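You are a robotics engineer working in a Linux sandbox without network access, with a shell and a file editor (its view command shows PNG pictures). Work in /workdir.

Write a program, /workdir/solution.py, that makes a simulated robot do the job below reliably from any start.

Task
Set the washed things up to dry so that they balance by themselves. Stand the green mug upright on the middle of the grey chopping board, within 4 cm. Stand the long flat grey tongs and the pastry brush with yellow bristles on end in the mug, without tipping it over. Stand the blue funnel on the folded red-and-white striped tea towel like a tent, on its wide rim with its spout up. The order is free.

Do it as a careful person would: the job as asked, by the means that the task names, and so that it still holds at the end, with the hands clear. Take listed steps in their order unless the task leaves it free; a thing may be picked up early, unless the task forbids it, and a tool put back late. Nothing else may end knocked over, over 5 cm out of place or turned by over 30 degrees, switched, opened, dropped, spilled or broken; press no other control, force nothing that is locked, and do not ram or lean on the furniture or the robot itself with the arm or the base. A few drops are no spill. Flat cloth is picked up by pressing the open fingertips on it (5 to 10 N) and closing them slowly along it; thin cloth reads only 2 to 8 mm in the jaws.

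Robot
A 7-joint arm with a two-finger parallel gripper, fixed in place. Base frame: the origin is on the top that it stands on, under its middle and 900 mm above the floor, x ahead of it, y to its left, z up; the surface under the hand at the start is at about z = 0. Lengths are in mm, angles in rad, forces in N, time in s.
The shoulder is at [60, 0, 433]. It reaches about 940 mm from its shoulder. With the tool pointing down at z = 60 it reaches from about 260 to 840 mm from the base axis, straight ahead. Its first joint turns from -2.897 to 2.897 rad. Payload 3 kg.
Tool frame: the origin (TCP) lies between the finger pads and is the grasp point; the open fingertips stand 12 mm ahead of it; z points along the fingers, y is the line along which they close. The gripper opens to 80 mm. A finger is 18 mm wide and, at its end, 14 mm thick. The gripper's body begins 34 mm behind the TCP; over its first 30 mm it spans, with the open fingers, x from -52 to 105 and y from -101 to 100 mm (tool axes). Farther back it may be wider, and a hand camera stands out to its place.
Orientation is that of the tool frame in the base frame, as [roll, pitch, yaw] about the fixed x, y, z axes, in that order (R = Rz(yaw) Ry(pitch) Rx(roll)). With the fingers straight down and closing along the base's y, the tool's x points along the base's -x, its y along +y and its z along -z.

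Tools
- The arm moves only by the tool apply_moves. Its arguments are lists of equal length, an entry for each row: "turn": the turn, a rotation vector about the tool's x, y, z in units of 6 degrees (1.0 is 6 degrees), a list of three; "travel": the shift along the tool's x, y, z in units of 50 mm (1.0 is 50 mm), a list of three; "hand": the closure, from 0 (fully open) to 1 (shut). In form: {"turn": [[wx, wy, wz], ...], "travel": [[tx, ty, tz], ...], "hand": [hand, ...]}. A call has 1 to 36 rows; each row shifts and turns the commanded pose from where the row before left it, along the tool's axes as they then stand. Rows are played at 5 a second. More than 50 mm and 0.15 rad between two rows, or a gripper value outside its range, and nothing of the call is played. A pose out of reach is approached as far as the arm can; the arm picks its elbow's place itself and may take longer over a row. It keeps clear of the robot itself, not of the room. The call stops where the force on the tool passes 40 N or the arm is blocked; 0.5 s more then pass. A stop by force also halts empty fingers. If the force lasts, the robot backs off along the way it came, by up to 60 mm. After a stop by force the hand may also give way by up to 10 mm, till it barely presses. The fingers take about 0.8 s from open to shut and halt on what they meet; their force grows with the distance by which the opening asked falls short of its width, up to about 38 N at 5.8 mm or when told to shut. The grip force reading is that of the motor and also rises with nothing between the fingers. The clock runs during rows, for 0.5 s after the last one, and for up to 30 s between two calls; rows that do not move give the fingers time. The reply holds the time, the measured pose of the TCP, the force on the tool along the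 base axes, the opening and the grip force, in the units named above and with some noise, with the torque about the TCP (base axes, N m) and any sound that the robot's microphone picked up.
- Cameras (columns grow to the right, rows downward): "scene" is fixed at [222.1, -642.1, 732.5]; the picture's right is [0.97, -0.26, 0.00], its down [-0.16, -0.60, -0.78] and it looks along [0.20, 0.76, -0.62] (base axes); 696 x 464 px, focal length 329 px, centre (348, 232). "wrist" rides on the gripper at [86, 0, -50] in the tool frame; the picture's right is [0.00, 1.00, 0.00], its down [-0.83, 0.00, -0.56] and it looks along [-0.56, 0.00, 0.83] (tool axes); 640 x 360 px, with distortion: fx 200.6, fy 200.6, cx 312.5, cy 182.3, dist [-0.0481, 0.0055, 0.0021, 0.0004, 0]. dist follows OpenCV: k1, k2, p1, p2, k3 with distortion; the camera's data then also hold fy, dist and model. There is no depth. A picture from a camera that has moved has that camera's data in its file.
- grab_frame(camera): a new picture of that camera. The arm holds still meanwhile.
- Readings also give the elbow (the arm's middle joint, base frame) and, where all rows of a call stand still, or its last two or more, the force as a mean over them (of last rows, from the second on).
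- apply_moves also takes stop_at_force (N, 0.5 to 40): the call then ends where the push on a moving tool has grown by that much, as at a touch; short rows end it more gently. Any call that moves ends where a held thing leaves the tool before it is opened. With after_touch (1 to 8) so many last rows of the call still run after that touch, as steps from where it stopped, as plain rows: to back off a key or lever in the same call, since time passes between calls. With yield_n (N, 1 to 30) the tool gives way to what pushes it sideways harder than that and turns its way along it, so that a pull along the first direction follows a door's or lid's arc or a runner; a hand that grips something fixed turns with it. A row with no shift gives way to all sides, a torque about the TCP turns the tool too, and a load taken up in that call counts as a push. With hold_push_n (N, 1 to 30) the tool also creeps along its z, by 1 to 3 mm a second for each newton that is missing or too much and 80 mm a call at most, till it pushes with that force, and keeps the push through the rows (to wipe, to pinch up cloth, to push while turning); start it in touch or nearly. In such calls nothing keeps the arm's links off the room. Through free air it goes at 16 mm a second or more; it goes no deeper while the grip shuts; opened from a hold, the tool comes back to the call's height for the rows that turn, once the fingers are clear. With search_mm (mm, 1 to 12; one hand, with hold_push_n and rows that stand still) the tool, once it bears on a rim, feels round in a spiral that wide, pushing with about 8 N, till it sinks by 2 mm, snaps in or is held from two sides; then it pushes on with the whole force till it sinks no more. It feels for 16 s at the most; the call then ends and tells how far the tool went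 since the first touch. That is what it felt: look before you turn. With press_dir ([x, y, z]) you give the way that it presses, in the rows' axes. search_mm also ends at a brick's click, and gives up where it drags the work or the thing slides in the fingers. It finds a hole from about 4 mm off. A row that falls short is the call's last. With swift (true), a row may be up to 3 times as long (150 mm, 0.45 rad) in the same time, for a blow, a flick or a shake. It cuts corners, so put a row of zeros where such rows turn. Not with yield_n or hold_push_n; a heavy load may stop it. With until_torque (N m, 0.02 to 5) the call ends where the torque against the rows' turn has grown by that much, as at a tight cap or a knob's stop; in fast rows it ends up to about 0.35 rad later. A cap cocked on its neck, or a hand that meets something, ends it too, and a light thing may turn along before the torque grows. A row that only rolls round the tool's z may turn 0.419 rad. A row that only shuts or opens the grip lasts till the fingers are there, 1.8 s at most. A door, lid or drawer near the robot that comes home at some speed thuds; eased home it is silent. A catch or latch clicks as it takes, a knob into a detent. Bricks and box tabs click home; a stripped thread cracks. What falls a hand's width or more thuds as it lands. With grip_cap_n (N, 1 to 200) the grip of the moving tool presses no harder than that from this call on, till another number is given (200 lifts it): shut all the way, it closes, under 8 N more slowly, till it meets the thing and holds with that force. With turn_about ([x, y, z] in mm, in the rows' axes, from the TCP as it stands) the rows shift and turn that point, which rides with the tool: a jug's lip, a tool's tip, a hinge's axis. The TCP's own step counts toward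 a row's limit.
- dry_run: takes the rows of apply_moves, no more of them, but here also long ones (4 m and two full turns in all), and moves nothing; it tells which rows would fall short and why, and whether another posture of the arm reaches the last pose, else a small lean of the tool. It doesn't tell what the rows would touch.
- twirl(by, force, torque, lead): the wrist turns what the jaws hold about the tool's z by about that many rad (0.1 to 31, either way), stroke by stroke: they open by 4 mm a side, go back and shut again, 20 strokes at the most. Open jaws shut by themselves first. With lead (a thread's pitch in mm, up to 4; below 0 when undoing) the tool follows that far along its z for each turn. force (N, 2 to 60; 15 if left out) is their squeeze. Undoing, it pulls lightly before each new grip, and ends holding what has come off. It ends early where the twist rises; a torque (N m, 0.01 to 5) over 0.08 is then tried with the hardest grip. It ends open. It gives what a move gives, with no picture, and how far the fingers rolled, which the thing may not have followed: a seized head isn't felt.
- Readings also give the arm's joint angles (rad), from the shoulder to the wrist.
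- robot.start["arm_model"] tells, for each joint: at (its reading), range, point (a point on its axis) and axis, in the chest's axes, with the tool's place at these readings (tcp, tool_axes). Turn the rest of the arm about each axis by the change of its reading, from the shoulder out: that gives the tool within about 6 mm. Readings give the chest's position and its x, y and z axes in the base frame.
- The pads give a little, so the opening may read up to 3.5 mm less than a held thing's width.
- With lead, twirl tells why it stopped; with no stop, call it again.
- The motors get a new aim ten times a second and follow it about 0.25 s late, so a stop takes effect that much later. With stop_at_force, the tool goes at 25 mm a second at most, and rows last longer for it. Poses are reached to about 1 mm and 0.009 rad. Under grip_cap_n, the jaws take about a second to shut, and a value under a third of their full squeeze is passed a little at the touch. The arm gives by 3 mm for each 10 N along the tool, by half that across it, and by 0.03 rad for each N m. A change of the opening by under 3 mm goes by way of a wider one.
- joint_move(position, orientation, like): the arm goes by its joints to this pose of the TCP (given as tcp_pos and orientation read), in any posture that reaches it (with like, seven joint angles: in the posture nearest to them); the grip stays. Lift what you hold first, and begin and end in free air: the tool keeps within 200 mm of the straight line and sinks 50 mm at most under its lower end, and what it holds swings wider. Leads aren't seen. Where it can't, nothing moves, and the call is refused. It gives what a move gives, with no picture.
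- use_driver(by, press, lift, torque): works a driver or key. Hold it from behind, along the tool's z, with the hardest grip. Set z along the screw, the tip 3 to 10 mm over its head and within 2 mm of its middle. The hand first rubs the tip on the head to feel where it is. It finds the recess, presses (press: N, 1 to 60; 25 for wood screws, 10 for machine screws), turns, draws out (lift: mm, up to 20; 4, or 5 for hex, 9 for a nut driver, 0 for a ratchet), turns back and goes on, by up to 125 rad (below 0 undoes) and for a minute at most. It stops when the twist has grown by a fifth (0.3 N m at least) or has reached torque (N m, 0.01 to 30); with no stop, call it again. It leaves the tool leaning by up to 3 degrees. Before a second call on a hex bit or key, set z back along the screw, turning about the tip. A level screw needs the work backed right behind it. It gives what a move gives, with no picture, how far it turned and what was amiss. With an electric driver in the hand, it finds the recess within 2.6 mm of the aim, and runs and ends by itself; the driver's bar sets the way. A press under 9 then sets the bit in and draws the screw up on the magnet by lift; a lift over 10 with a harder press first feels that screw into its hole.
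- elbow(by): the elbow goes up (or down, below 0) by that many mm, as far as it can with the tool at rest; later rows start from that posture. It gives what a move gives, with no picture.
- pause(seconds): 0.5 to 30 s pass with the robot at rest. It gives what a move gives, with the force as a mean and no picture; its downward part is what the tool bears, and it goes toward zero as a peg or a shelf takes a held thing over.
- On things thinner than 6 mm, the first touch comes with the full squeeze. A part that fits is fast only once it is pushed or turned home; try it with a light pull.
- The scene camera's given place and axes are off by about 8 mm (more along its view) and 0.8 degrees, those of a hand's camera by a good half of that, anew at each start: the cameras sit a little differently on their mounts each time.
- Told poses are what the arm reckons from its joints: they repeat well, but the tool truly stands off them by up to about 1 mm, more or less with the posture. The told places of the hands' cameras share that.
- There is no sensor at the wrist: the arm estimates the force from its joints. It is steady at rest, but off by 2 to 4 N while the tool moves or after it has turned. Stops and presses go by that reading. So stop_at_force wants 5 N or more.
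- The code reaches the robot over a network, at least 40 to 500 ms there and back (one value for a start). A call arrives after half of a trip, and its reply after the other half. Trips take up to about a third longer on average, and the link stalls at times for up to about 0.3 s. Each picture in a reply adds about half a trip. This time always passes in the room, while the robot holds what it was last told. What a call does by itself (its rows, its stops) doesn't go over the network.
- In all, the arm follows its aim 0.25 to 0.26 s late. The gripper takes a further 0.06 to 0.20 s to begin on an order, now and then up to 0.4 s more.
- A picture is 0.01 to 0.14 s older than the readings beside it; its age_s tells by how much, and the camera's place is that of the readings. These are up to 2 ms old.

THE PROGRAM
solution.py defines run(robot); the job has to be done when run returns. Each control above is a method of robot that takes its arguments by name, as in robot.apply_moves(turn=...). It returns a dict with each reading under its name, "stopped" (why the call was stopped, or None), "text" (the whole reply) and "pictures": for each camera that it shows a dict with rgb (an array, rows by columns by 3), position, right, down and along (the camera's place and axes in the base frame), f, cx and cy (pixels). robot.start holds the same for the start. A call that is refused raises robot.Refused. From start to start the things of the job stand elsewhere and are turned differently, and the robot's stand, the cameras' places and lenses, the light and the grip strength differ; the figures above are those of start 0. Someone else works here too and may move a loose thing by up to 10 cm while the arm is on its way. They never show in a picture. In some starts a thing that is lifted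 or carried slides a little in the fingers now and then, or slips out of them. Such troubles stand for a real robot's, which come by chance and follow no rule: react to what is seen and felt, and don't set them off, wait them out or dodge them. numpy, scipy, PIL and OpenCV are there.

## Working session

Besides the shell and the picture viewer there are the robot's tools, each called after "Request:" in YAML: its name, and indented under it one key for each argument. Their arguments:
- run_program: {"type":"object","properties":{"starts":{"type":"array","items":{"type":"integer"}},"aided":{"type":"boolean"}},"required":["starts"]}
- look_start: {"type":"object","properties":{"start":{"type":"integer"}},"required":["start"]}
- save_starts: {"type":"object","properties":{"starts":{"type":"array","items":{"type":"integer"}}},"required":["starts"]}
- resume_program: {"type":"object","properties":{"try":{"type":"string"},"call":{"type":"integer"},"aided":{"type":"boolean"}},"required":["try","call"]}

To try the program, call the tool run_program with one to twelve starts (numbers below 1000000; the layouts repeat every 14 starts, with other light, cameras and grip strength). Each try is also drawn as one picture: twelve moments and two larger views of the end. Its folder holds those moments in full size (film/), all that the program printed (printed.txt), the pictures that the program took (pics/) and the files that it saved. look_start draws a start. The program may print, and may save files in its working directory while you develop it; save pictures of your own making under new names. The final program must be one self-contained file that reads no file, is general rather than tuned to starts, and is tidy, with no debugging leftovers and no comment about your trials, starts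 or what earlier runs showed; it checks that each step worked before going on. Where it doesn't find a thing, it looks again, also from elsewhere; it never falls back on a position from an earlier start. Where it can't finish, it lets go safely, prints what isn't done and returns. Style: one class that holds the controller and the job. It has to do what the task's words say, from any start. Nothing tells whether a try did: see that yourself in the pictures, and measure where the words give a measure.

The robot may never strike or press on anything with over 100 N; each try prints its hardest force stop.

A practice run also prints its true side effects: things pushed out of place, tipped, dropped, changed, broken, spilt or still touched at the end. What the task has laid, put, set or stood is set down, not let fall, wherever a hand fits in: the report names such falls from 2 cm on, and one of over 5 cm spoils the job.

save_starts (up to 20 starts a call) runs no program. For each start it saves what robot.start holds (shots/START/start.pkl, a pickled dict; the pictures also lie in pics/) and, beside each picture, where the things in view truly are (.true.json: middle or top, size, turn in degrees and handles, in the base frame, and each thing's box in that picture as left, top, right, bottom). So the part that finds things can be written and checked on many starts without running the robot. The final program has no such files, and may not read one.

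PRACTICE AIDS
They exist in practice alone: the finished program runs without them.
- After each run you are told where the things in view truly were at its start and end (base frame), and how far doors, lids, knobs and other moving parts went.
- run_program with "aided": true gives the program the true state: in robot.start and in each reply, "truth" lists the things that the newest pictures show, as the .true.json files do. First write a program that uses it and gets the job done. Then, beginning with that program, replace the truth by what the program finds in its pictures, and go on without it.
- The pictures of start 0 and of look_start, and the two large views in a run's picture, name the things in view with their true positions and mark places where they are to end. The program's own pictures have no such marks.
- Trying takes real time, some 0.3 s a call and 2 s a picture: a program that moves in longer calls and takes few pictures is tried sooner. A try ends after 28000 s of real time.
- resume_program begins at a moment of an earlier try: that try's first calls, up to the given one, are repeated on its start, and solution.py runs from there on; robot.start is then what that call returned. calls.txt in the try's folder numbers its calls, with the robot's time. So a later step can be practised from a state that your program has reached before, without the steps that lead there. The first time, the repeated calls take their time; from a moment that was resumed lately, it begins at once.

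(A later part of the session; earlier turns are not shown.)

Request:
run_program:
  starts: [154,155,156,157,158,159,160]
  aided: true

```text
start 154: the program ran to its end; ended at 207 s after 118 calls; force stops 0; side effects: none; picture: runs/009_start154/film.png
truly, at the start (base frame, mm): mug middle [826.0, 96.0, 48.0], turned 165.0 degrees; grey chopping board top [554.0, 192.0, 8.0], turned 179.0 degrees; grey tongs middle [717.0, 366.0, 7.0], turned -15.0 degrees; mug top [843.0, 92.0, 7.0], turned 165.0 degrees; yellow pastry brush middle [275.0, 285.0, 5.0], turned 135.0 degrees; funnel middle [256.0, -77.0, 63.0], turned 90.0 degrees; folded tea towel middle [500.0, -230.0, 8.0], turned 180.0 degrees; lemon middle [360.0, -353.0, 28.0]; lemon middle [299.0, -321.0, 28.0]; lid middle [600.0, -550.0, 282.0], turned 180.0 degrees; steel bowl of chopped herbs middle [719.0, -241.0, 35.0], turned 180.0 degrees; garlic bulb middle [380.0, -450.0, 26.0], turned 180.0 degrees; lid middle [470.0, -550.0, 95.0], turned 180.0 degrees; balsamic bottle middle [600.0, -550.0, 144.0], turned 180.0 degrees; spice jar middle [470.0, -550.0, 50.0], turned 180.0 degrees
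truly, at the end (base frame, mm): mug middle [537.0, 189.0, 56.0], turned -172.0 degrees; grey tongs middle [511.0, 222.0, 144.0], turned -33.0 degrees; yellow pastry brush middle [546.0, 199.0, 120.0], turned 100.0 degrees; funnel middle [498.0, -222.0, 79.0], turned 113.0 degrees; folded tea towel middle [500.0, -230.0, 8.0], turned 180.0 degrees; sprung leg of the tongs middle [520.0, 222.0, 153.0], turned to 2.4 degrees (shut 0.0, open 9.0); grey chopping board middle [554.0, 192.0, 4.0], turned 179.0 degrees
truly, parts that move: sprung leg of the tongs turns from 0 (shut) to 9 (open) degrees: -0 at the start, -0 to 3.6 on the way, 2.4 at the end; induction plate heat dial turns from 210 (shut) to 0 (open) degrees: 210 at the start, 210 to 210 on the way, 210 at the end; head of the pepper mill turns from 0 (shut) to 360 (open) degrees: 0 at the start, 0 to 0 on the way, 0 at the end; right double base unit door turns from 0 (shut) to 108 (open) degrees: 0 at the start, 0 to 0 on the way, 0 at the end
Trying again: the tongs left the fingers.
Everything is set up to dry.

start 155: the program ran to its end; ended at 314 s after 185 calls; force stops 0; side effects: none; picture: runs/009_start155/film.png
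truly, at the start (base frame, mm): mug middle [680.0, 275.0, 48.0], turned -141.0 degrees; grey chopping board top [570.0, 40.0, 8.0], turned 180.0 degrees; grey tongs middle [614.0, 393.0, 7.0], turned 6.0 degrees; mug top [694.0, 286.0, 7.0], turned -141.0 degrees; yellow pastry brush middle [307.0, 411.0, 5.0], turned 77.0 degrees; funnel middle [297.0, 14.0, 63.0], turned -145.0 degrees; folded tea towel middle [550.0, -180.0, 8.0], turned 180.0 degrees; grey chopping board middle [570.0, 40.0, 4.0], turned 180.0 degrees; lemon middle [349.0, -271.0, 28.0]; lemon middle [410.0, -303.0, 28.0]; steel bowl of chopped herbs middle [769.0, -191.0, 35.0], turned 180.0 degrees
truly, at the end (base frame, mm): mug middle [556.0, 28.0, 56.0], turned -142.0 degrees; grey tongs middle [623.0, 392.0, 7.0], turned 7.0 degrees; yellow pastry brush middle [553.0, 68.0, 106.0], turned 119.0 degrees; funnel middle [541.0, -187.0, 79.0], turned -145.0 degrees; folded tea towel middle [550.0, -180.0, 8.0], turned 180.0 degrees; grey chopping board middle [570.0, 40.0, 4.0], turned 180.0 degrees; sprung leg of the tongs middle [620.0, 393.0, 13.0], turned to -0.0 degrees (shut 0.0, open 9.0)
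truly, parts that move: sprung leg of the tongs turns from 0 (shut) to 9 (open) degrees: -0 at the start, -0 to -0 on the way, -0 at the end; head of the pepper mill turns from 0 (shut) to 360 (open) degrees: 0 at the start, 0 to 0 on the way, 0 at the end; induction plate heat dial turns from 210 (shut) to 0 (open) degrees: 210 at the start, 210 to 210 on the way, 210 at the end
Trying again: the tongs isn't where it was seen.
Trying again: the tongs isn't where it was seen.
Trying again: the tongs isn't where it was seen.
Trying again: the tongs isn't where it was seen.
Trying again: the tongs isn't where it was seen.
Trying again: there is no clear way to move the tongs.
Trying again: there is no clear way to move the tongs.
Trying again: there is no clear way to move the tongs.
Trying again: the brush isn't where it was seen.
Trying again: the brush isn't where it was seen.
Not done: tongs

start 156: the program ran to its end; ended at 200 s after 103 calls; force stops 0; side effects: none; picture: runs/009_start156/film.png
truly, at the start (base frame, mm): mug middle [583.0, 205.0, 48.0], turned -92.0 degrees; grey chopping board top [587.0, -57.0, 8.0], turned 3.0 degrees; grey tongs middle [834.0, 350.0, 7.0], turned 37.0 degrees; mug top [584.0, 223.0, 7.0], turned -92.0 degrees; yellow pastry brush middle [358.0, 169.0, 5.0], turned 138.0 degrees; funnel middle [275.0, -20.0, 63.0], turned 149.0 degrees; folded tea towel middle [550.0, -280.0, 8.0], turned 180.0 degrees; grey chopping board middle [587.0, -57.0, 4.0], turned 3.0 degrees
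truly, at the end (base frame, mm): mug middle [580.0, -74.0, 56.0], turned -117.0 degrees; grey tongs middle [565.0, -9.0, 143.0], turned -65.0 degrees; yellow pastry brush middle [573.0, -41.0, 119.0], turned 86.0 degrees; funnel middle [539.0, -280.0, 79.0], turned 172.0 degrees; folded tea towel middle [550.0, -280.0, 8.0], turned 180.0 degrees; sprung leg of the tongs middle [567.0, -11.0, 149.0], turned to -0.0 degrees (shut 0.0, open 9.0); grey chopping board middle [587.0, -57.0, 4.0], turned 3.0 degrees
truly, parts that move: sprung leg of the tongs turns from 0 (shut) to 9 (open) degrees: -0 at the start, -0 to 3.9 on the way, -0 at the end; induction plate heat dial turns from 210 (shut) to 0 (open) degrees: 210 at the start, 210 to 210 on the way, 210 at the end; head of the pepper mill turns from 0 (shut) to 360 (open) degrees: 0 at the start, 0 to 0 on the way, 0 at the end
Everything is set up to dry.

start 157: the program ran to its end; ended at 360 s after 186 calls; force stops 0; side effects: none; picture: runs/009_start157/film.png
truly, at the start (base frame, mm): mug middle [673.0, 280.0, 48.0], turned 89.0 degrees; grey chopping board top [570.0, 40.0, 8.0], turned 180.0 degrees; grey tongs middle [431.0, 429.0, 7.0], turned -167.0 degrees; mug top [673.0, 262.0, 7.0], turned 89.0 degrees; yellow pastry brush middle [356.0, 282.0, 5.0], turned -170.0 degrees; funnel middle [298.0, -26.0, 63.0], turned 62.0 degrees; folded tea towel middle [550.0, -180.0, 8.0], turned 180.0 degrees; lemon middle [410.0, -303.0, 28.0]; lemon middle [349.0, -271.0, 28.0]; grey chopping board middle [570.0, 40.0, 4.0], turned 180.0 degrees; steel bowl of chopped herbs middle [769.0, -191.0, 35.0], turned 180.0 degrees; garlic bulb middle [430.0, -400.0, 26.0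], turned 180.0 degrees; lid middle [520.0, -500.0, 95.0], turned 180.0 degrees; balsamic bottle middle [650.0, -500.0, 144.0], turned 180.0 degrees; spice jar middle [520.0, -500.0, 50.0], turned 180.0 degrees
truly, at the end (base frame, mm): mug middle [581.0, 52.0, 56.0], turned 41.0 degrees; grey tongs middle [528.0, 2.0, 143.0], turned 43.0 degrees; yellow pastry brush middle [547.0, 30.0, 119.0], turned -108.0 degrees; funnel middle [558.0, -178.0, 79.0], turned 19.0 degrees; folded tea towel middle [550.0, -180.0, 8.0], turned 180.0 degrees; sprung leg of the tongs middle [531.0, 4.0, 149.0], turned to 0.0 degrees (shut 0.0, open 9.0); grey chopping board middle [570.0, 40.0, 4.0], turned 180.0 degrees; steel bowl of chopped herbs middle [769.0, -191.0, 35.0], turned 180.0 degrees; lid middle [650.0, -500.0, 282.0], turned 180.0 degrees; lemon middle [410.0, -303.0, 28.0]; lemon middle [349.0, -271.0, 28.0]
truly, parts that move: sprung leg of the tongs turns from 0 (shut) to 9 (open) degrees: -0 at the start, -0 to 9 on the way, 0 at the end; induction plate heat dial turns from 210 (shut) to 0 (open) degrees: 210 at the start, 210 to 210 on the way, 210 at the end; head of the pepper mill turns from 0 (shut) to 360 (open) degrees: 0 at the start, 0 to 0 on the way, 0 at the end
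Trying again: the funnel left the fingers.
Trying again: the tongs couldn't be set down in its place.
Trying again: the fingers didn't close on the tongs.
Everything is set up to dry.

start 158: the program ran to its end; ended at 324 s after 186 calls; force stops 0; side effects: none; picture: runs/009_start158/film.png
truly, at the start (base frame, mm): mug middle [736.0, -263.0, 48.0], turned 174.0 degrees; grey chopping board top [431.0, -375.0, 8.0], turned 135.0 degrees; grey tongs middle [547.0, -79.0, 7.0], turned 136.0 degrees; mug top [754.0, -264.0, 7.0], turned 174.0 degrees; yellow pastry brush middle [415.0, 145.0, 5.0], turned 56.0 degrees; funnel middle [209.0, -137.0, 63.0], turned 55.0 degrees; folded tea towel middle [262.0, -516.0, 8.0], turned 135.0 degrees; grey chopping board middle [431.0, -375.0, 4.0], turned 135.0 degrees; sprung leg of the tongs middle [549.0, -82.0, 13.0], turned to -0.0 degrees (shut 0.0, open 9.0); steel bowl of chopped herbs middle [409.0, -678.0, 35.0], turned 135.0 degrees
truly, at the end (base frame, mm): mug middle [425.0, -375.0, 56.0], turned 156.0 degrees; grey chopping board top [431.0, -375.0, 8.0], turned 135.0 degrees; grey tongs middle [466.0, -336.0, 148.0], turned 62.0 degrees; yellow pastry brush middle [445.0, -349.0, 111.0], turned 65.0 degrees; funnel middle [264.0, -507.0, 79.0], turned 33.0 degrees; folded tea towel middle [262.0, -516.0, 8.0], turned 135.0 degrees; sprung leg of the tongs middle [472.0, -342.0, 145.0], turned to 1.0 degrees (shut 0.0, open 9.0); grey chopping board middle [431.0, -375.0, 4.0], turned 135.0 degrees
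truly, parts that move: sprung leg of the tongs turns from 0 (shut) to 9 (open) degrees: -0 at the start, -0 to 7.5 on the way, 1 at the end; top drawer slides from 0 (shut) to 495 (open) mm: 0 at the start, 0 to 0 on the way, 0 at the end; head of the pepper mill turns from 0 (shut) to 360 (open) degrees: 0 at the start, 0 to 0 on the way, 0 at the end
Trying again: the tongs left the fingers.
Trying again: the tongs left the fingers.
Trying again: the tongs couldn't be set down in its place.
Everything is set up to dry.

start 159: the program ran to its end; ended at 239 s after 133 calls; force stops 0; side effects: none; picture: runs/009_start159/film.png
truly, at the start (base frame, mm): mug middle [725.0, 368.0, 48.0], turned 148.0 degrees; grey chopping board top [673.0, 98.0, 8.0], turned 87.0 degrees; grey tongs middle [453.0, 472.0, 7.0], turned 23.0 degrees; mug top [740.0, 359.0, 7.0], turned 148.0 degrees; yellow pastry brush middle [454.0, 220.0, 5.0], turned 108.0 degrees; funnel middle [342.0, -35.0, 63.0], turned 178.0 degrees; folded tea towel middle [550.0, -180.0, 8.0], turned 180.0 degrees; grey chopping board middle [673.0, 98.0, 4.0], turned 87.0 degrees; sprung leg of the tongs middle [449.0, 471.0, 13.0], turned to -0.0 degrees (shut 0.0, open 9.0)
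truly, at the end (base frame, mm): mug middle [663.0, 113.0, 56.0], turned 126.0 degrees; grey chopping board top [673.0, 98.0, 8.0], turned 87.0 degrees; grey tongs middle [676.0, 44.0, 144.0], turned 91.0 degrees; mug top [674.0, 99.0, 15.0], turned 126.0 degrees; yellow pastry brush middle [667.0, 76.0, 120.0], turned -56.0 degrees; funnel middle [545.0, -170.0, 79.0], turned 110.0 degrees; folded tea towel middle [550.0, -180.0, 8.0], turned 180.0 degrees; sprung leg of the tongs middle [677.0, 49.0, 151.0], turned to 0.4 degrees (shut 0.0, open 9.0); steel bowl of chopped herbs middle [769.0, -191.0, 35.0], turned 180.0 degrees; grey chopping board middle [673.0, 98.0, 4.0], turned 87.0 degrees
truly, parts that move: sprung leg of the tongs turns from 0 (shut) to 9 (open) degrees: -0 at the start, -0 to 4 on the way, 0.4 at the end; top drawer slides from 0 (shut) to 495 (open) mm: 0 at the start, 0 to 0 on the way, 0 at the end; head of the pepper mill turns from 0 (shut) to 360 (open) degrees: 0 at the start, 0 to 0 on the way, 0 at the end; second drawer slides from 0 (shut) to 495 (open) mm: 0 at the start, 0 to 0 on the way, 0 at the end
Trying again: the tongs left the fingers.
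Trying again: the brush left the fingers.
Everything is set up to dry.

start 160: the program ran to its end; ended at 250 s after 134 calls; force stops 0; side effects: none; picture: runs/009_start160/film.png
truly, at the start (base frame, mm): mug middle [740.0, 368.0, 48.0], turned 55.0 degrees; grey chopping board top [570.0, 90.0, 8.0], turned -180.0 degrees; grey tongs middle [501.0, 490.0, 7.0], turned 24.0 degrees; mug top [730.0, 353.0, 7.0], turned 55.0 degrees; yellow pastry brush middle [249.0, 296.0, 5.0], turned 173.0 degrees; funnel middle [310.0, 125.0, 63.0], turned -71.0 degrees; folded tea towel middle [550.0, -130.0, 8.0], turned 180.0 degrees; sprung leg of the tongs middle [497.0, 489.0, 13.0], turned to -0.0 degrees (shut 0.0, open 9.0); grey chopping board middle [570.0, 90.0, 4.0], turned -180.0 degrees
truly, at the end (base frame, mm): mug middle [584.0, 101.0, 56.0], turned 33.0 degrees; grey chopping board top [570.0, 90.0, 8.0], turned -180.0 degrees; grey tongs middle [515.0, 81.0, 144.0], turned 15.0 degrees; mug top [569.0, 91.0, 15.0], turned 33.0 degrees; yellow pastry brush middle [549.0, 84.0, 117.0], turned 165.0 degrees; funnel middle [540.0, -133.0, 79.0], turned -159.0 degrees; folded tea towel middle [550.0, -130.0, 8.0], turned -180.0 degrees; sprung leg of the tongs middle [518.0, 81.0, 150.0], turned to 0.0 degrees (shut 0.0, open 9.0); grey chopping board middle [570.0, 90.0, 4.0], turned -180.0 degrees
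truly, parts that move: sprung leg of the tongs turns from 0 (shut) to 9 (open) degrees: -0 at the start, -0 to 4.2 on the way, 0 at the end; head of the pepper mill turns from 0 (shut) to 360 (open) degrees: 0 at the start, 0 to 0 on the way, 0 at the end
Trying again: the funnel isn't where it was seen.
Everything is set up to dry.
```

```bash
cd /workdir && ls runs | tail -12 && wc -l src/*.py && cat runs/009_start155/log.txt | cut -c1-260 | head -80
```

```text
008_start27
008_start31
008_start33
008_start38
008_start7
009_start154
009_start155
009_start156
009_start157
009_start158
009_start159
009_start160
  196 src/a_head.py
  201 src/b_motion.py
  203 src/c_find.py
  125 src/c_pictures.py
   87 src/c_see.py
  299 src/d_job.py
   91 src/z_debug.py
 1202 total
[11 16s] plan funnel cost 1.9 at [ 0.  0. 98.] tilt 0.50 -> 0.50 wrist -0.1 -> -0.5 axis [-0.86 -0.51  0.  ] cpu 0.3
[13 31s]   refit funnel q 0.83 n 210 d 0 a 4 
[19 40s]   held funnel gap 16.6 model [296.  14. 102.] -145 0 true [296, 14, 102] -145 0 [39, 164]
[19 40s]   refit funnel q 0.78 n 217 d 1 a 0 
[19 40s] plan funnel cost 0.2 at [-1.  0. 98.] tilt 0.50 -> 0.50 wrist -0.2 -> -0.6 axis [-0.82 -0.57  0.  ] cpu 0.0
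[21 44s]   held funnel gap 16.6 model [ 541. -186.  113.] -145 0 true [542, -186, 113] -145 0 [50, 176]
[21 44s]   refit funnel q 0.85 n 214 d 1 a 1 
[21 44s]   refit towel q 0.84 n 129 d 1 a 0 
[24 48s]   held funnel gap 16.6 model [ 541. -186.   79.] -145 0 true [541, -187, 79] -145 0 [17, 142]
[24 48s]   refit funnel q 0.88 n 215 d 1 a 0 
[24 48s] release funnel lowest 16.4 q [-0.03  0.7  -0.26  1.94 -0.1   0.96 -0.46]
[34 60s]   seen funnel [ 549. -180.   16.] [-0.82 -0.58  0.  ] q 0.80 done true [541, -187, 79] -145 0 [17, 142]
[34 60s] plan mug cost 0.2 at [28. 23. 72.] tilt 0.00 -> 0.00 wrist 0.6 -> 0.6 axis [-0.96 -0.29  0.  ] cpu 0.7
[36 66s]   refit mug q 0.78 n 212 d 1 a 1 
[42 74s]   held mug gap 4.5 model [679. 275.  87.] -141 0 true [680, 275, 87] -142 1 [38, 136]
[42 74s]   refit mug q 0.73 n 295 d 0 a 1 
[42 74s] plan mug cost 0.2 at [28. 23. 73.] tilt 0.01 -> 0.00 wrist 0.6 -> 0.2 axis [-0.78 -0.63  0.  ] cpu 0.0
[44 78s]   held mug gap 4.5 model [555.  28.  90.] -141 0 true [556, 28, 90] -142 1 [41, 139]
[44 78s]   refit mug q 0.74 n 303 d 2 a 1 
[44 78s]   refit board q 0.71 n 150 d 2 a 0 
[47 82s]   held mug gap 4.5 model [555.  29.  56.] -141 0 true [555, 29, 57] -142 1 [8, 106]
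[47 82s]   refit mug q 0.74 n 300 d 3 a 2 
[47 82s] release mug lowest 8.5 q [ 0.13  0.61 -0.08  2.3   0.21  0.23  0.05]
[57 94s]   seen mug [568.  39.   8.] [-0.78 -0.63  0.  ] q 0.76 done true [555, 28, 56] -142 0 [8, 103]
[57 94s] plan tongs cost 1.7 at [5. 0. 5.] tilt 0.20 -> 0.97 wrist 0.5 -> 1.2 axis [-0.19  0.34  0.92] cpu 0.6
[59 99s]   refit tongs q 0.18 n 56 d 3 a 1 
[59 99s] TROUBLE RuntimeError("the tongs isn't where it was seen") [607. 393. 131.] gap 53.6 q [ 0.69  0.77 -0.07  1.81 -0.14  0.39  0.67]
[65 106s]   seen tongs [618. 395.   7.] [-0.99 -0.12  0.  ] q 0.57  true [614, 393, 7] 6 6 [-2, 16]
[65 106s] plan tongs cost 1.6 at [5. 0. 5.] tilt 0.20 -> 0.97 wrist 0.5 -> 1.2 axis [-0.19  0.34  0.92] cpu 0.5
[67 111s]   refit tongs q 0.25 n 69 d 4 a 1 
[67 111s] TROUBLE RuntimeError("the tongs isn't where it was seen") [608. 395. 130.] gap 53.6 q [ 0.7   0.78 -0.07  1.81 -0.12  0.39  0.65]
[73 118s]   seen tongs [618. 397.   7.] [-0.99 -0.13  0.  ] q 0.60  true [614, 393, 7] 6 6 [-2, 16]
[73 118s] plan tongs cost 1.5 at [5. 0. 5.] tilt 0.20 -> 0.97 wrist 0.5 -> 1.2 axis [-0.19  0.34  0.92] cpu 0.6
[75 124s]   refit tongs q 0.31 n 56 d 2 a 2 
[75 124s] TROUBLE RuntimeError("the tongs isn't where it was seen") [608. 395. 129.] gap 53.6 q [ 0.71  0.78 -0.08  1.8  -0.11  0.39  0.62]
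[81 131s]   seen tongs [618. 398.   7.] [-0.99 -0.14  0.  ] q 0.62  true [614, 393, 7] 6 6 [-2, 16]
[81 131s] plan tongs cost 1.5 at [5. 0. 5.] tilt 0.20 -> 0.97 wrist 0.5 -> 1.2 axis [-0.19  0.34  0.92] cpu 0.5
[83 136s]   refit tongs q 0.19 n 52 d 5 a 1 
[83 136s] TROUBLE RuntimeError("the tongs isn't where it was seen") [610. 397. 131.] gap 53.6 q [ 0.73  0.78 -0.1   1.8  -0.09  0.39  0.6 ]
[89 143s]   seen tongs [617. 395.  11.] [-0.99 -0.12 -0.03] q 0.54  true [614, 393, 7] 6 6 [-2, 16]
[89 143s] plan tongs cost 1.8 at [ 5.  0. -1.] tilt 0.23 -> 0.97 wrist 0.5 -> 1.2 axis [-0.19  0.34  0.92] cpu 0.5
[91 148s]   refit tongs q 0.15 n 54 d 5 a 1 
[91 148s] TROUBLE RuntimeError("the tongs isn't where it was seen") [608. 393. 128.] gap 53.6 q [ 0.76  0.78 -0.13  1.83 -0.09  0.35  0.64]
[104 167s]   seen tongs [  67. -544.   11.] [-0.72 -0.69 -0.03] q 0.64  true [614, 393, 7] 6 6 [-2, 16]
[104 167s] plan tongs None 192
[104 167s] plan tongs None 60
[104 167s] TROUBLE RuntimeError('there is no clear way to move the tongs') [ 442. -290.  379.] gap 79.6 q [-0.11  0.14 -0.56  2.    0.07  1.47 -0.05]
[110 177s]   seen tongs [  56. -577.   11.] [-1.   -0.07 -0.02] q 0.53  true [614, 393, 7] 6 6 [-2, 16]
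[110 177s] plan tongs None 192
[110 177s] plan tongs None 60
[110 177s] TROUBLE RuntimeError('there is no clear way to move the tongs') [ -72. -528.  369.] gap 79.6 q [-0.94  0.57 -1.05  1.73  0.39  1.6  -0.3 ]
[116 187s]   seen tongs [  62. -572.   11.] [-1.   -0.07 -0.02] q 0.50  true [614, 393, 7] 6 6 [-2, 16]
[116 187s] plan tongs None 192
[116 187s] plan tongs None 60
[116 187s] TROUBLE RuntimeError('there is no clear way to move the tongs') [ 195. -561.  371.] gap 79.6 q [-0.62  0.6  -0.91  1.58  0.38  1.63 -0.27]
[122 197s]   seen tongs [  61. -573.   11.] [-1.   -0.07 -0.02] q 0.50  true [614, 393, 7] 6 6 [-2, 16]
[122 197s] plan brush cost 2.5 at [30.  0.  9.] tilt 0.18 -> 0.97 wrist -2.7 -> -1.0 axis [-0.19 -0.34  0.92] cpu 1.4
[125 210s]   refit brush q 0.34 n 170 d 6 a 0 
[125 210s] TROUBLE RuntimeError("the brush isn't where it was seen") [673. 404. 134.] gap 47.5 q [ 0.39  1.12  0.29  1.07 -0.21  1.14 -2.61]
[131 220s]   seen brush [577. 391.   5.] [0.99 0.1  0.01] q 0.56  true [307, 411, 5] 77 1 [-3, 13]
[131 220s] plan brush cost 1.6 at [30.  0. 10.] tilt 0.34 -> 0.82 wrist 0.5 -> -2.0 axis [-0.19  0.34  0.92] cpu 0.5
[133 224s]   refit brush q 0.50 n 162 d 75 a 1 MOVED
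[133 224s] TROUBLE RuntimeError("the brush isn't where it was seen") [615. 395. 133.] gap 47.5 q [ 0.63  0.99 -0.07  1.27  0.23  1.19  0.36]
[139 231s]   seen brush [307. 413.   5.] [0.24 0.97 0.02] q 0.66  true [307, 411, 5] 77 1 [-3, 13]
[139 231s] plan brush cost 8.6 at [15.  0.  9.] tilt 0.18 -> 0.97 wrist -3.4 -> -1.3 axis [-0.1  -0.38  0.92] cpu 4.1
[139 231s] plan brush cost 1.5 at [15.  0.  9.] tilt 0.22 -> 0.20 wrist -0.3 -> -0.6 axis [0.19 0.98 0.  ] cpu 0.4
[141 239s]   refit brush q 0.73 n 180 d 1 a 1 
[147 248s]   held brush gap 12.9 model [307. 413.  45.] 77 1 true [307, 411, 45] 77 1 [38, 53]
[147 248s]   refit brush q 0.84 n 223 d 3 a 1 
[147 248s] plan brush cost 0.8 at [15. -0.  9.] tilt 0.22 -> 0.20 wrist -0.3 -> -0.6 axis [ 0.19  0.98 -0.  ] cpu 0.1
[149 251s]   held brush gap 12.9 model [437. 388.  40.] 79 0 true [437, 386, 41] 79 0 [34, 48]
[149 251s]   refit brush q 0.89 n 264 d 2 a 0 
[152 255s]   held brush gap 12.9 model [438. 388.   5.] 79 0 true [438, 386, 5] 79 1 [-3, 13]
[152 255s]   refit brush q 0.85 n 227 d 3 a 0 
[152 255s] release brush lowest -0.5 q [ 0.59  0.89  0.16  2.12 -0.17 -0.02 -0.53]
[162 269s]   seen brush [437. 387.   5.] [0.19 0.98 0.02] q 0.63  true [437, 386, 5] 79 1 [-3, 13]
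[162 269s] plan brush cost 3.0 at [30.  0. 10.] tilt 0.33 -> 0.82 wrist -0.6 -> -2.0 axis [-0.19  0.34  0.92] cpu 2.4
[164 275s]   refit brush q 0.80 n 184 d 0 a 0 
[170 284s]   held brush gap 14.0 model [437. 387.  45.] 79 1 true [438, 386, 45] 79 1 [37, 53]
[170 284s]   refit brush q 0.86 n 230 d 2 a 0 
```

```bash
cd /workdir && cat src/d_job.py
```

```text
    # ------------------------------------------------------------------ planning

    def grasps(self, name):
        """Ways to hold a thing: the tool's poses in the thing's frame, and what speaks against each."""
        options = []
        if name == "mug":
            tilts = (0, 0.2, -0.2, 0.35, -0.35, 0.5, -0.5, 0.62, -0.62, 0.78, -0.78)
            for angle, side, tilt in product(around(18)[2:-1], (np.pi / 2, -np.pi / 2), tilts):
                depth = min(23, 34 * np.cos(tilt) - 21 * abs(np.sin(tilt)) - 6)
                rim = pose([(MUG_RADIUS + MUG_BORE) / 2 - 0.5, 0, MUG_HEIGHT - depth])
                options.append((turned(Z, angle) @ rim @ downward(side, tilt), 5 * tilt ** 2 - 0.1 * np.cos(angle)))
        elif name == "funnel":
            for side, tilt in product(around(18), (0, 0.25, -0.25, 0.5, -0.5, 1.25, -1.25, 1.4, -1.4)):
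                options.append((pose(Z * 98) @ downward(side, tilt), 2 * tilt ** 2))
        else:
            thing = self.things[name]
            up = thing.pose[2, :3]
            roll = turned(X, np.round(np.arctan2(-up[1], up[2]) / (np.pi / 2)) * np.pi / 2)
            balance = {"tongs": 5, "brush": 30}[name]
            cloud = placed(inv(roll), thing.shape.cloud)
            underside = cloud[abs(cloud[:, 0]) < 30, 2].min() - 2
            for shift, side, tilt in product((0, -15, 15, -35, 35), (0, np.pi), (-0.2, 0, 0.18, 0.35, 0.5)):
                if balance + shift < 42:
                    height = underside + 12 * np.cos(tilt) + 9 * abs(np.sin(tilt))
                    options.append((roll @ pose([balance + shift, 0, height]) @ downward(side, tilt), (shift / 35) ** 2))
        return np.array([grasp for grasp, _ in options]), np.array([cost for _, cost in options])

    def leanings(self, name):
        """Poses of a rod on end in the mug that keep clear of the wall and of the other rod, with costs."""
        mug, half = self.things["mug"].pose, HALF_LENGTH[name]
        floor = mug[:3, 3] + Z * MUG_FLOOR
        others = [rod for rod in RODS if rod != name and self.in_mug(rod)]
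        crowd = cKDTree(np.vstack([self.cloud(rod) for rod in others])) if others else None
        weights = 20 * mug[:3, 0] + sum((self.things[rod].pose[:3, 3] - floor) * [1, 1, 0] for rod in others)
        lanes = np.vstack([heading(around(16)) * radius for radius in (16, 20, 24)]) if others else np.zeros((1, 3))
        poses, costs = [], []
        for top, side, lean, roll in product((1, -1) if name == "tongs" else (1,), around(24),
                                             (0.1, 0.2, 0.3) if others else (0.4,), around(4)):
            turn = turned(Z, side) @ turned(Y, lean - top * np.pi / 2) @ turned(X, roll)
            cloud = self.shapes[name][0].cloud
            foot = placed(turn, cloud[top * cloud[:, 0] < 95 - half])
            middle = top * (45 - half) * turn[:3, 0] * [1, 1, 0]
            places = floor + lanes - middle - Z * foot[:, 2].min()
            points = foot + places[:, None]
            room = MUG_BORE - norm((points - floor)[..., :2], axis=-1).max(1)
            if others:
                room = np.minimum(room, crowd.query(points)[0].min(1) - 1)
                room = np.minimum(room, crowd.query(points.reshape(len(lanes), -1, 4, 3).mean(2))[0].min(1) - 6)
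            best = room.argmax()
            poses.append(pose(places[best]) @ turn)
            costs.append(0.5 * max(0, 6 - room[best]) + 3 * (0.4 - lean) + heading(side) @ weights / 120)
        return np.array(poses), np.array(costs) - min(costs)

    def lay_bys(self, name):
        """Poses on the bare counter from which a rod is easily taken up again, with costs."""
        thing = self.things[name]
        rest = pose(Z * thing.shape.rests[0][2, 3]) @ swing(thing.pose[:3, 0], heading(bearing(thing.pose[:3, 0])))
        poses = np.array([pose(self.pivot + heading(angle) * radius) @ turned(Z, angle + np.pi + skew - bearing(thing.pose[:3, 0]))
                          @ rest @ pose(rotation=thing.pose[:3, :3]) for angle, radius, skew in
                          product(np.arange(-1.2, 1.5, 0.1), range(340, 620, 40), np.linspace(1.4, TURN - 1.4, 7))])
        points = placed(poses, thing.shape.cloud[::5])
        rims = (points[:, :, None] * [1, 1, 0] + 30 * heading(around(6))).reshape(len(poses), -1, 3)
        bare = (cKDTree(self.counter).query(rims)[0].max(1) < 15) & (self.ground(rims).max(1) == 0)
        poses = poses[bare & (cKDTree(self.obstacles(name)).query(points)[0].min(1) > 45)]
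        distance, angle = apart(poses, thing.pose)
        order = np.argsort(distance / 300 + angle / 3)[:60]
        return poses[order], distance[order] / 300

    def goals(self, name):
        """The poses in which a thing may end, with costs."""
        if name in RODS:
            return self.leanings(name)
        mat = "board" if name == "mug" else "towel"
        yaws = bearing(self.things[name].pose[:3, 0]) + around(16)
        return pose(self.things[mat].pose[:3, 3] + Z * MATS[mat][2]) @ turned(Z, yaws), np.zeros(16)

    def entry(self, name, goal):
        """The thing's pose from which it is lowered to the goal."""
        if name not in RODS or abs(goal[2, 0]) < 0.5:
            return pose(Z * 35) @ goal
        rise = goal[:3, 0] / goal[2, 0]
        crowded = any(self.in_mug(rod) for rod in RODS if rod != name)
        return pose((rise - Z) * (90 if crowded else 55) + Z * (MUG_HEIGHT - MUG_FLOOR + 22)) @ goal

    def approach(self, name, grasp):
        """The tool's poses on the way to a grasp: one to look from, one just clear of the thing."""
        near = grasp @ pose(-Z * (24 if name in RODS else 46))
        return pose(Z * (95 if name in RODS else 25)) @ near, near

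    def way_out(self, name, tool, points):
        """The roomiest path on which the open hand can draw back and up from a thing that it has set down."""
        if name not in RODS:
            return np.linspace(tool, pose(10 * Z - 55 * tool[:3, 2]) @ tool, 3)[1:]
        backs = [pose(way) @ tool for way in (30 * Z - 40 * tool[:3, 2], 60 * Z, -70 * tool[:3, 2])]
        paths = [np.vstack([np.linspace(tool, back, 3)[1:], pose(np.outer(range(30, 160, 30), Z)) @ back])
                 for back in backs]
        return max(paths, key=lambda path: min(25, self.hand_room(path, points, OPENING[name])))

    def plan(self, name, goals, goal_costs):
        """The best pair of a grip and a goal, by the arm's strain and the hand's room; None if there is none."""
        thing = self.things[name]
        sure, likely = self.obstacles(name, clutter_height=70), self.obstacles(name)
        tree = cKDTree(sure)

        def crowding(tools, joints):
            room = min(self.hand_room(tools, sure, OPENING[name]), self.arm_room(joints, tree))
            doubt = max(0, 1 - self.hand_room(tools, likely, OPENING[name]) / 25)
            return np.inf if room < 3 else 5 * max(0, 1 - room / 22) ** 2 + 1.5 * doubt

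        if self.held:
            grasps, costs, starts = inv(self.held.grip)[None], np.zeros(1), self.joints[None]
        else:
            grasps, costs = self.grasps(name)
            tools = thing.pose @ grasps
            starts, strain = self.postures(tools)
            hovers = np.array([self.approach(name, tool)[0] for tool in tools])
            costs = costs + strain + 0.5 * self.postures(hovers)[1] + np.where(tools[:, 2, 2] < -0.3, 0, np.inf)
            tips = placed(tools, self.box_corners(self.finger_boxes(OPENING[name])).reshape(-1, 3))
            costs[tips[..., 2].min(1) < -8] = np.inf
            for index in np.flatnonzero(np.isfinite(costs)):
                costs[index] += crowding([tools[index], *self.approach(name, tools[index])], starts[index])
        chosen = np.argsort(costs)[:min(60, np.isfinite(costs).sum())]
        pairs = np.array([(g, k) for g, k in product(chosen, range(len(goals))) if goals[k, 2] @ grasps[g, :, 2] < -0.15])
        if not len(pairs):
            return None
        pairs = pairs[np.argsort(costs[pairs[:, 0]] + goal_costs[pairs[:, 1]])[:4000]]
        tools = goals[pairs[:, 1]] @ grasps[pairs[:, 0]]
        ends, strain = self.postures(tools)
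        totals = (costs[pairs[:, 0]] + goal_costs[pairs[:, 1]] + strain + 2 * (1 + tools[:, 2, 2]) ** 2
                  + 0.25 * norm((ends - starts[pairs[:, 0]])[:, 4:], axis=1))
        if name in RODS and abs(goals[0, 2, 0]) > 0.5:  # a rod that is let go must fall away from the hand
            leans = bearing(goals[:, :3, 0] * goals[:, 2:3, 0])[pairs[:, 1]]
            totals += 3 * (1 - np.cos(leans - bearing(tools[:, :3, 2])))
        best = SimpleNamespace(cost=np.inf)
        for index in np.argsort(totals)[:600]:
            if totals[index] >= best.cost:
                break
            grasp, goal, tool = grasps[pairs[index, 0]], goals[pairs[index, 1]], tools[index]
            over = self.entry(name, goal) @ grasp
            way_out = self.way_out(name, tool, sure)
            cost = totals[index] + crowding([*np.linspace(over, tool, 5), *way_out], ends[index])
            if cost < best.cost:
                cost += 0.5 * self.postures(np.array([over, way_out[1], way_out[-1]]))[1].max()
            if cost < best.cost:
                best = SimpleNamespace(cost=cost, grasp=grasp, goal=goal)
        return best if np.isfinite(best.cost) else None

    # ------------------------------------------------------------------ handling

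    def pick(self, name, grasp):
        """Take hold of a thing, checking on the way down that it still lies where it was seen."""
        thing = self.things[name]
        self.opening = OPENING[name]
        self.go(self.approach(name, thing.pose @ grasp)[0])
        if not self.confirm(self.look(), name):
            raise RuntimeError(f"the {name} isn't where it was seen")
        target = thing.pose @ grasp
        near = self.approach(name, target)[1]
        try:
            if self.play([near], step=28):
                raise RuntimeError(f"the hand met something on its way to the {name}")
            tips = placed(target, self.box_corners(self.finger_boxes(self.gap)).reshape(-1, 3))
            spare = (tips[:, 2] - self.ground(tips)).min()
            if name in RODS and spare < 6:
                target = pose(Z * (1.1 - spare)) @ target
            if not self.feel(pose(Z * 4) @ target):
                self.feel(target, step=1.5)
            if apart(self.tool, target)[0] > 6:
                self.awkward.append(target)
                raise RuntimeError(f"the fingers didn't get round the {name}")
            self.set_opening(0)
            if not HELD_GAP[name][0] < self.gap < HELD_GAP[name][1]:
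                raise RuntimeError(f"the fingers didn't close on the {name}")
        except RuntimeError:
            self.set_opening(OPENING[name])
            self.play([near], step=15)
            raise
        grip = inv(grasp)
        grip[[0, 2], 3] = (inv(self.tool) @ thing.pose)[[0, 2], 3]
        thing.shape = self.shapes[name][0]
        self.held = SimpleNamespace(name=name, grip=grip)
        self.play([pose(Z * 40) @ self.tool], step=12)

    def put(self, name, choices):
        """Carry the held thing to the best of the poses that `choices` gives, and set it down by touch."""
        base = BASES[name] if choices == self.goals else None
        self.check_grip()
        for _ in range(4):
            plan = self.plan(name, *choices(name))
            if plan is None:
                break
            self.go(self.entry(name, plan.goal) @ plan.grasp)
            view = self.check_grip()
            if base in MATS and not self.confirm(view, base):
                raise RuntimeError(f"the {base} isn't where it was seen")
            if apart(inv(self.held.grip), plan.grasp)[1] > 0.15:
                continue
            over, target = self.entry(name, plan.goal) @ inv(self.held.grip), plan.goal @ inv(self.held.grip)
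            self.play([over], step=12)
            touched = self.feel(target, pose(-Z * 14) @ target, step=4)
            self.check_grip()
            if touched and self.things[name].pose[2, 3] - plan.goal[2, 3] < (20 if base == "mug" else 12):
                return self.release()
            self.awkward.append(target)
            self.play([over], step=12)
        self.doubtful |= {base} - {None}
        raise RuntimeError(f"the {name} couldn't be set down in its place")

    def release(self):
        """Ease the load, open the fingers gently and draw the hand back."""
        name = self.held.name
        self.held = None
        self.play([pose(Z * 0.3) @ self.tool])
        self.set_opening(self.gap + 6)
        self.set_opening(OPENING[name])
        self.play(self.way_out(name, self.tool, self.obstacles(name)), step=16)

    def let_go(self):
        """Set down whatever is held on the bare counter, or else right where it is."""
        name = self.held.name
        try:
            self.put(name, self.lay_bys)
        except (RuntimeError, self.robot.Refused):
            if self.held:
                self.feel(pose(-Z * self.tool[2, 3]) @ self.tool)
                self.release()

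    def transfer(self, name):
        """Take a thing to its place; a rod that lies awkwardly is first laid where it is easier to take."""
        choices, plan = self.goals, self.plan(name, *self.goals(name))
        if name in RODS and (plan is None or plan.cost > 7):
            detour = self.plan(name, *self.lay_bys(name))
            if detour and (plan is None or detour.cost + 4 < plan.cost):
                choices, plan = self.lay_bys, detour
        if plan is None:
            raise RuntimeError(f"there is no clear way to move the {name}")
        self.pick(name, plan.grasp)
        self.put(name, choices)

    # ------------------------------------------------------------------ the job

    def stands_on(self, name, mat, tolerance):
        if name not in self.things or mat not in self.things:
            return False
        where = self.things[name].pose
        return where[2, 2] > 0.98 and norm((where - self.things[mat].pose)[:2, 3]) < tolerance

    def in_mug(self, name):
        if name not in RODS or not {name, "mug"} <= set(self.things) or (self.held and self.held.name == name):
            return False
        rod = inv(self.things["mug"].pose) @ self.things[name].pose
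        foot = rod[:3, 3] - np.sign(rod[2, 0]) * HALF_LENGTH[name] * rod[:3, 0]
        return abs(self.things[name].pose[2, 0]) > 0.7 and norm(foot[:2]) < MUG_RADIUS + 8 and foot[2] < 45

    def is_done(self, name):
        if name in RODS:
            return self.in_mug(name)
        return self.stands_on("mug", "board", 20) if name == "mug" else self.stands_on("funnel", "towel", 20)

    def is_ready(self, name):
        """Whether a thing and the place for it are both at hand."""
        if name in RODS:
            return name in self.things and self.stands_on("mug", "board", 35)
        return name in self.things and ("board" if name == "mug" else "towel") in self.things

    def clear_doubts(self):
        for name in self.shapes:
            if name in self.doubtful:
                self.inspect(name)

    def attempt(self, name):
        """Try once to take a thing to its place, and look at what has come of it."""
        try:
            self.transfer(name)
        except (RuntimeError, self.robot.Refused) as trouble:
            print(f"Trying again: {trouble}.")
            if self.held:
                self.let_go()
        touched = {name}
        if name == "mug" or self.in_mug(name):
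            touched |= {"mug", *filter(self.in_mug, RODS)}
        self.doubtful |= touched
        self.clear_doubts()

    def run(self):
        tries = dict.fromkeys(BASES, 0)
        self.survey()
        while True:
            name = next((n for n in BASES if not self.is_done(n) and self.is_ready(n) and tries[n] < 8), None)
            if name is None:
                break
            tries[name] += 1
            self.attempt(name)
        left = [name for name in BASES if not self.is_done(name)]
        print("Not done: " + ", ".join(left) if left else "Everything is set up to dry.")


def run(robot):
    DryingJob(robot).run()
```

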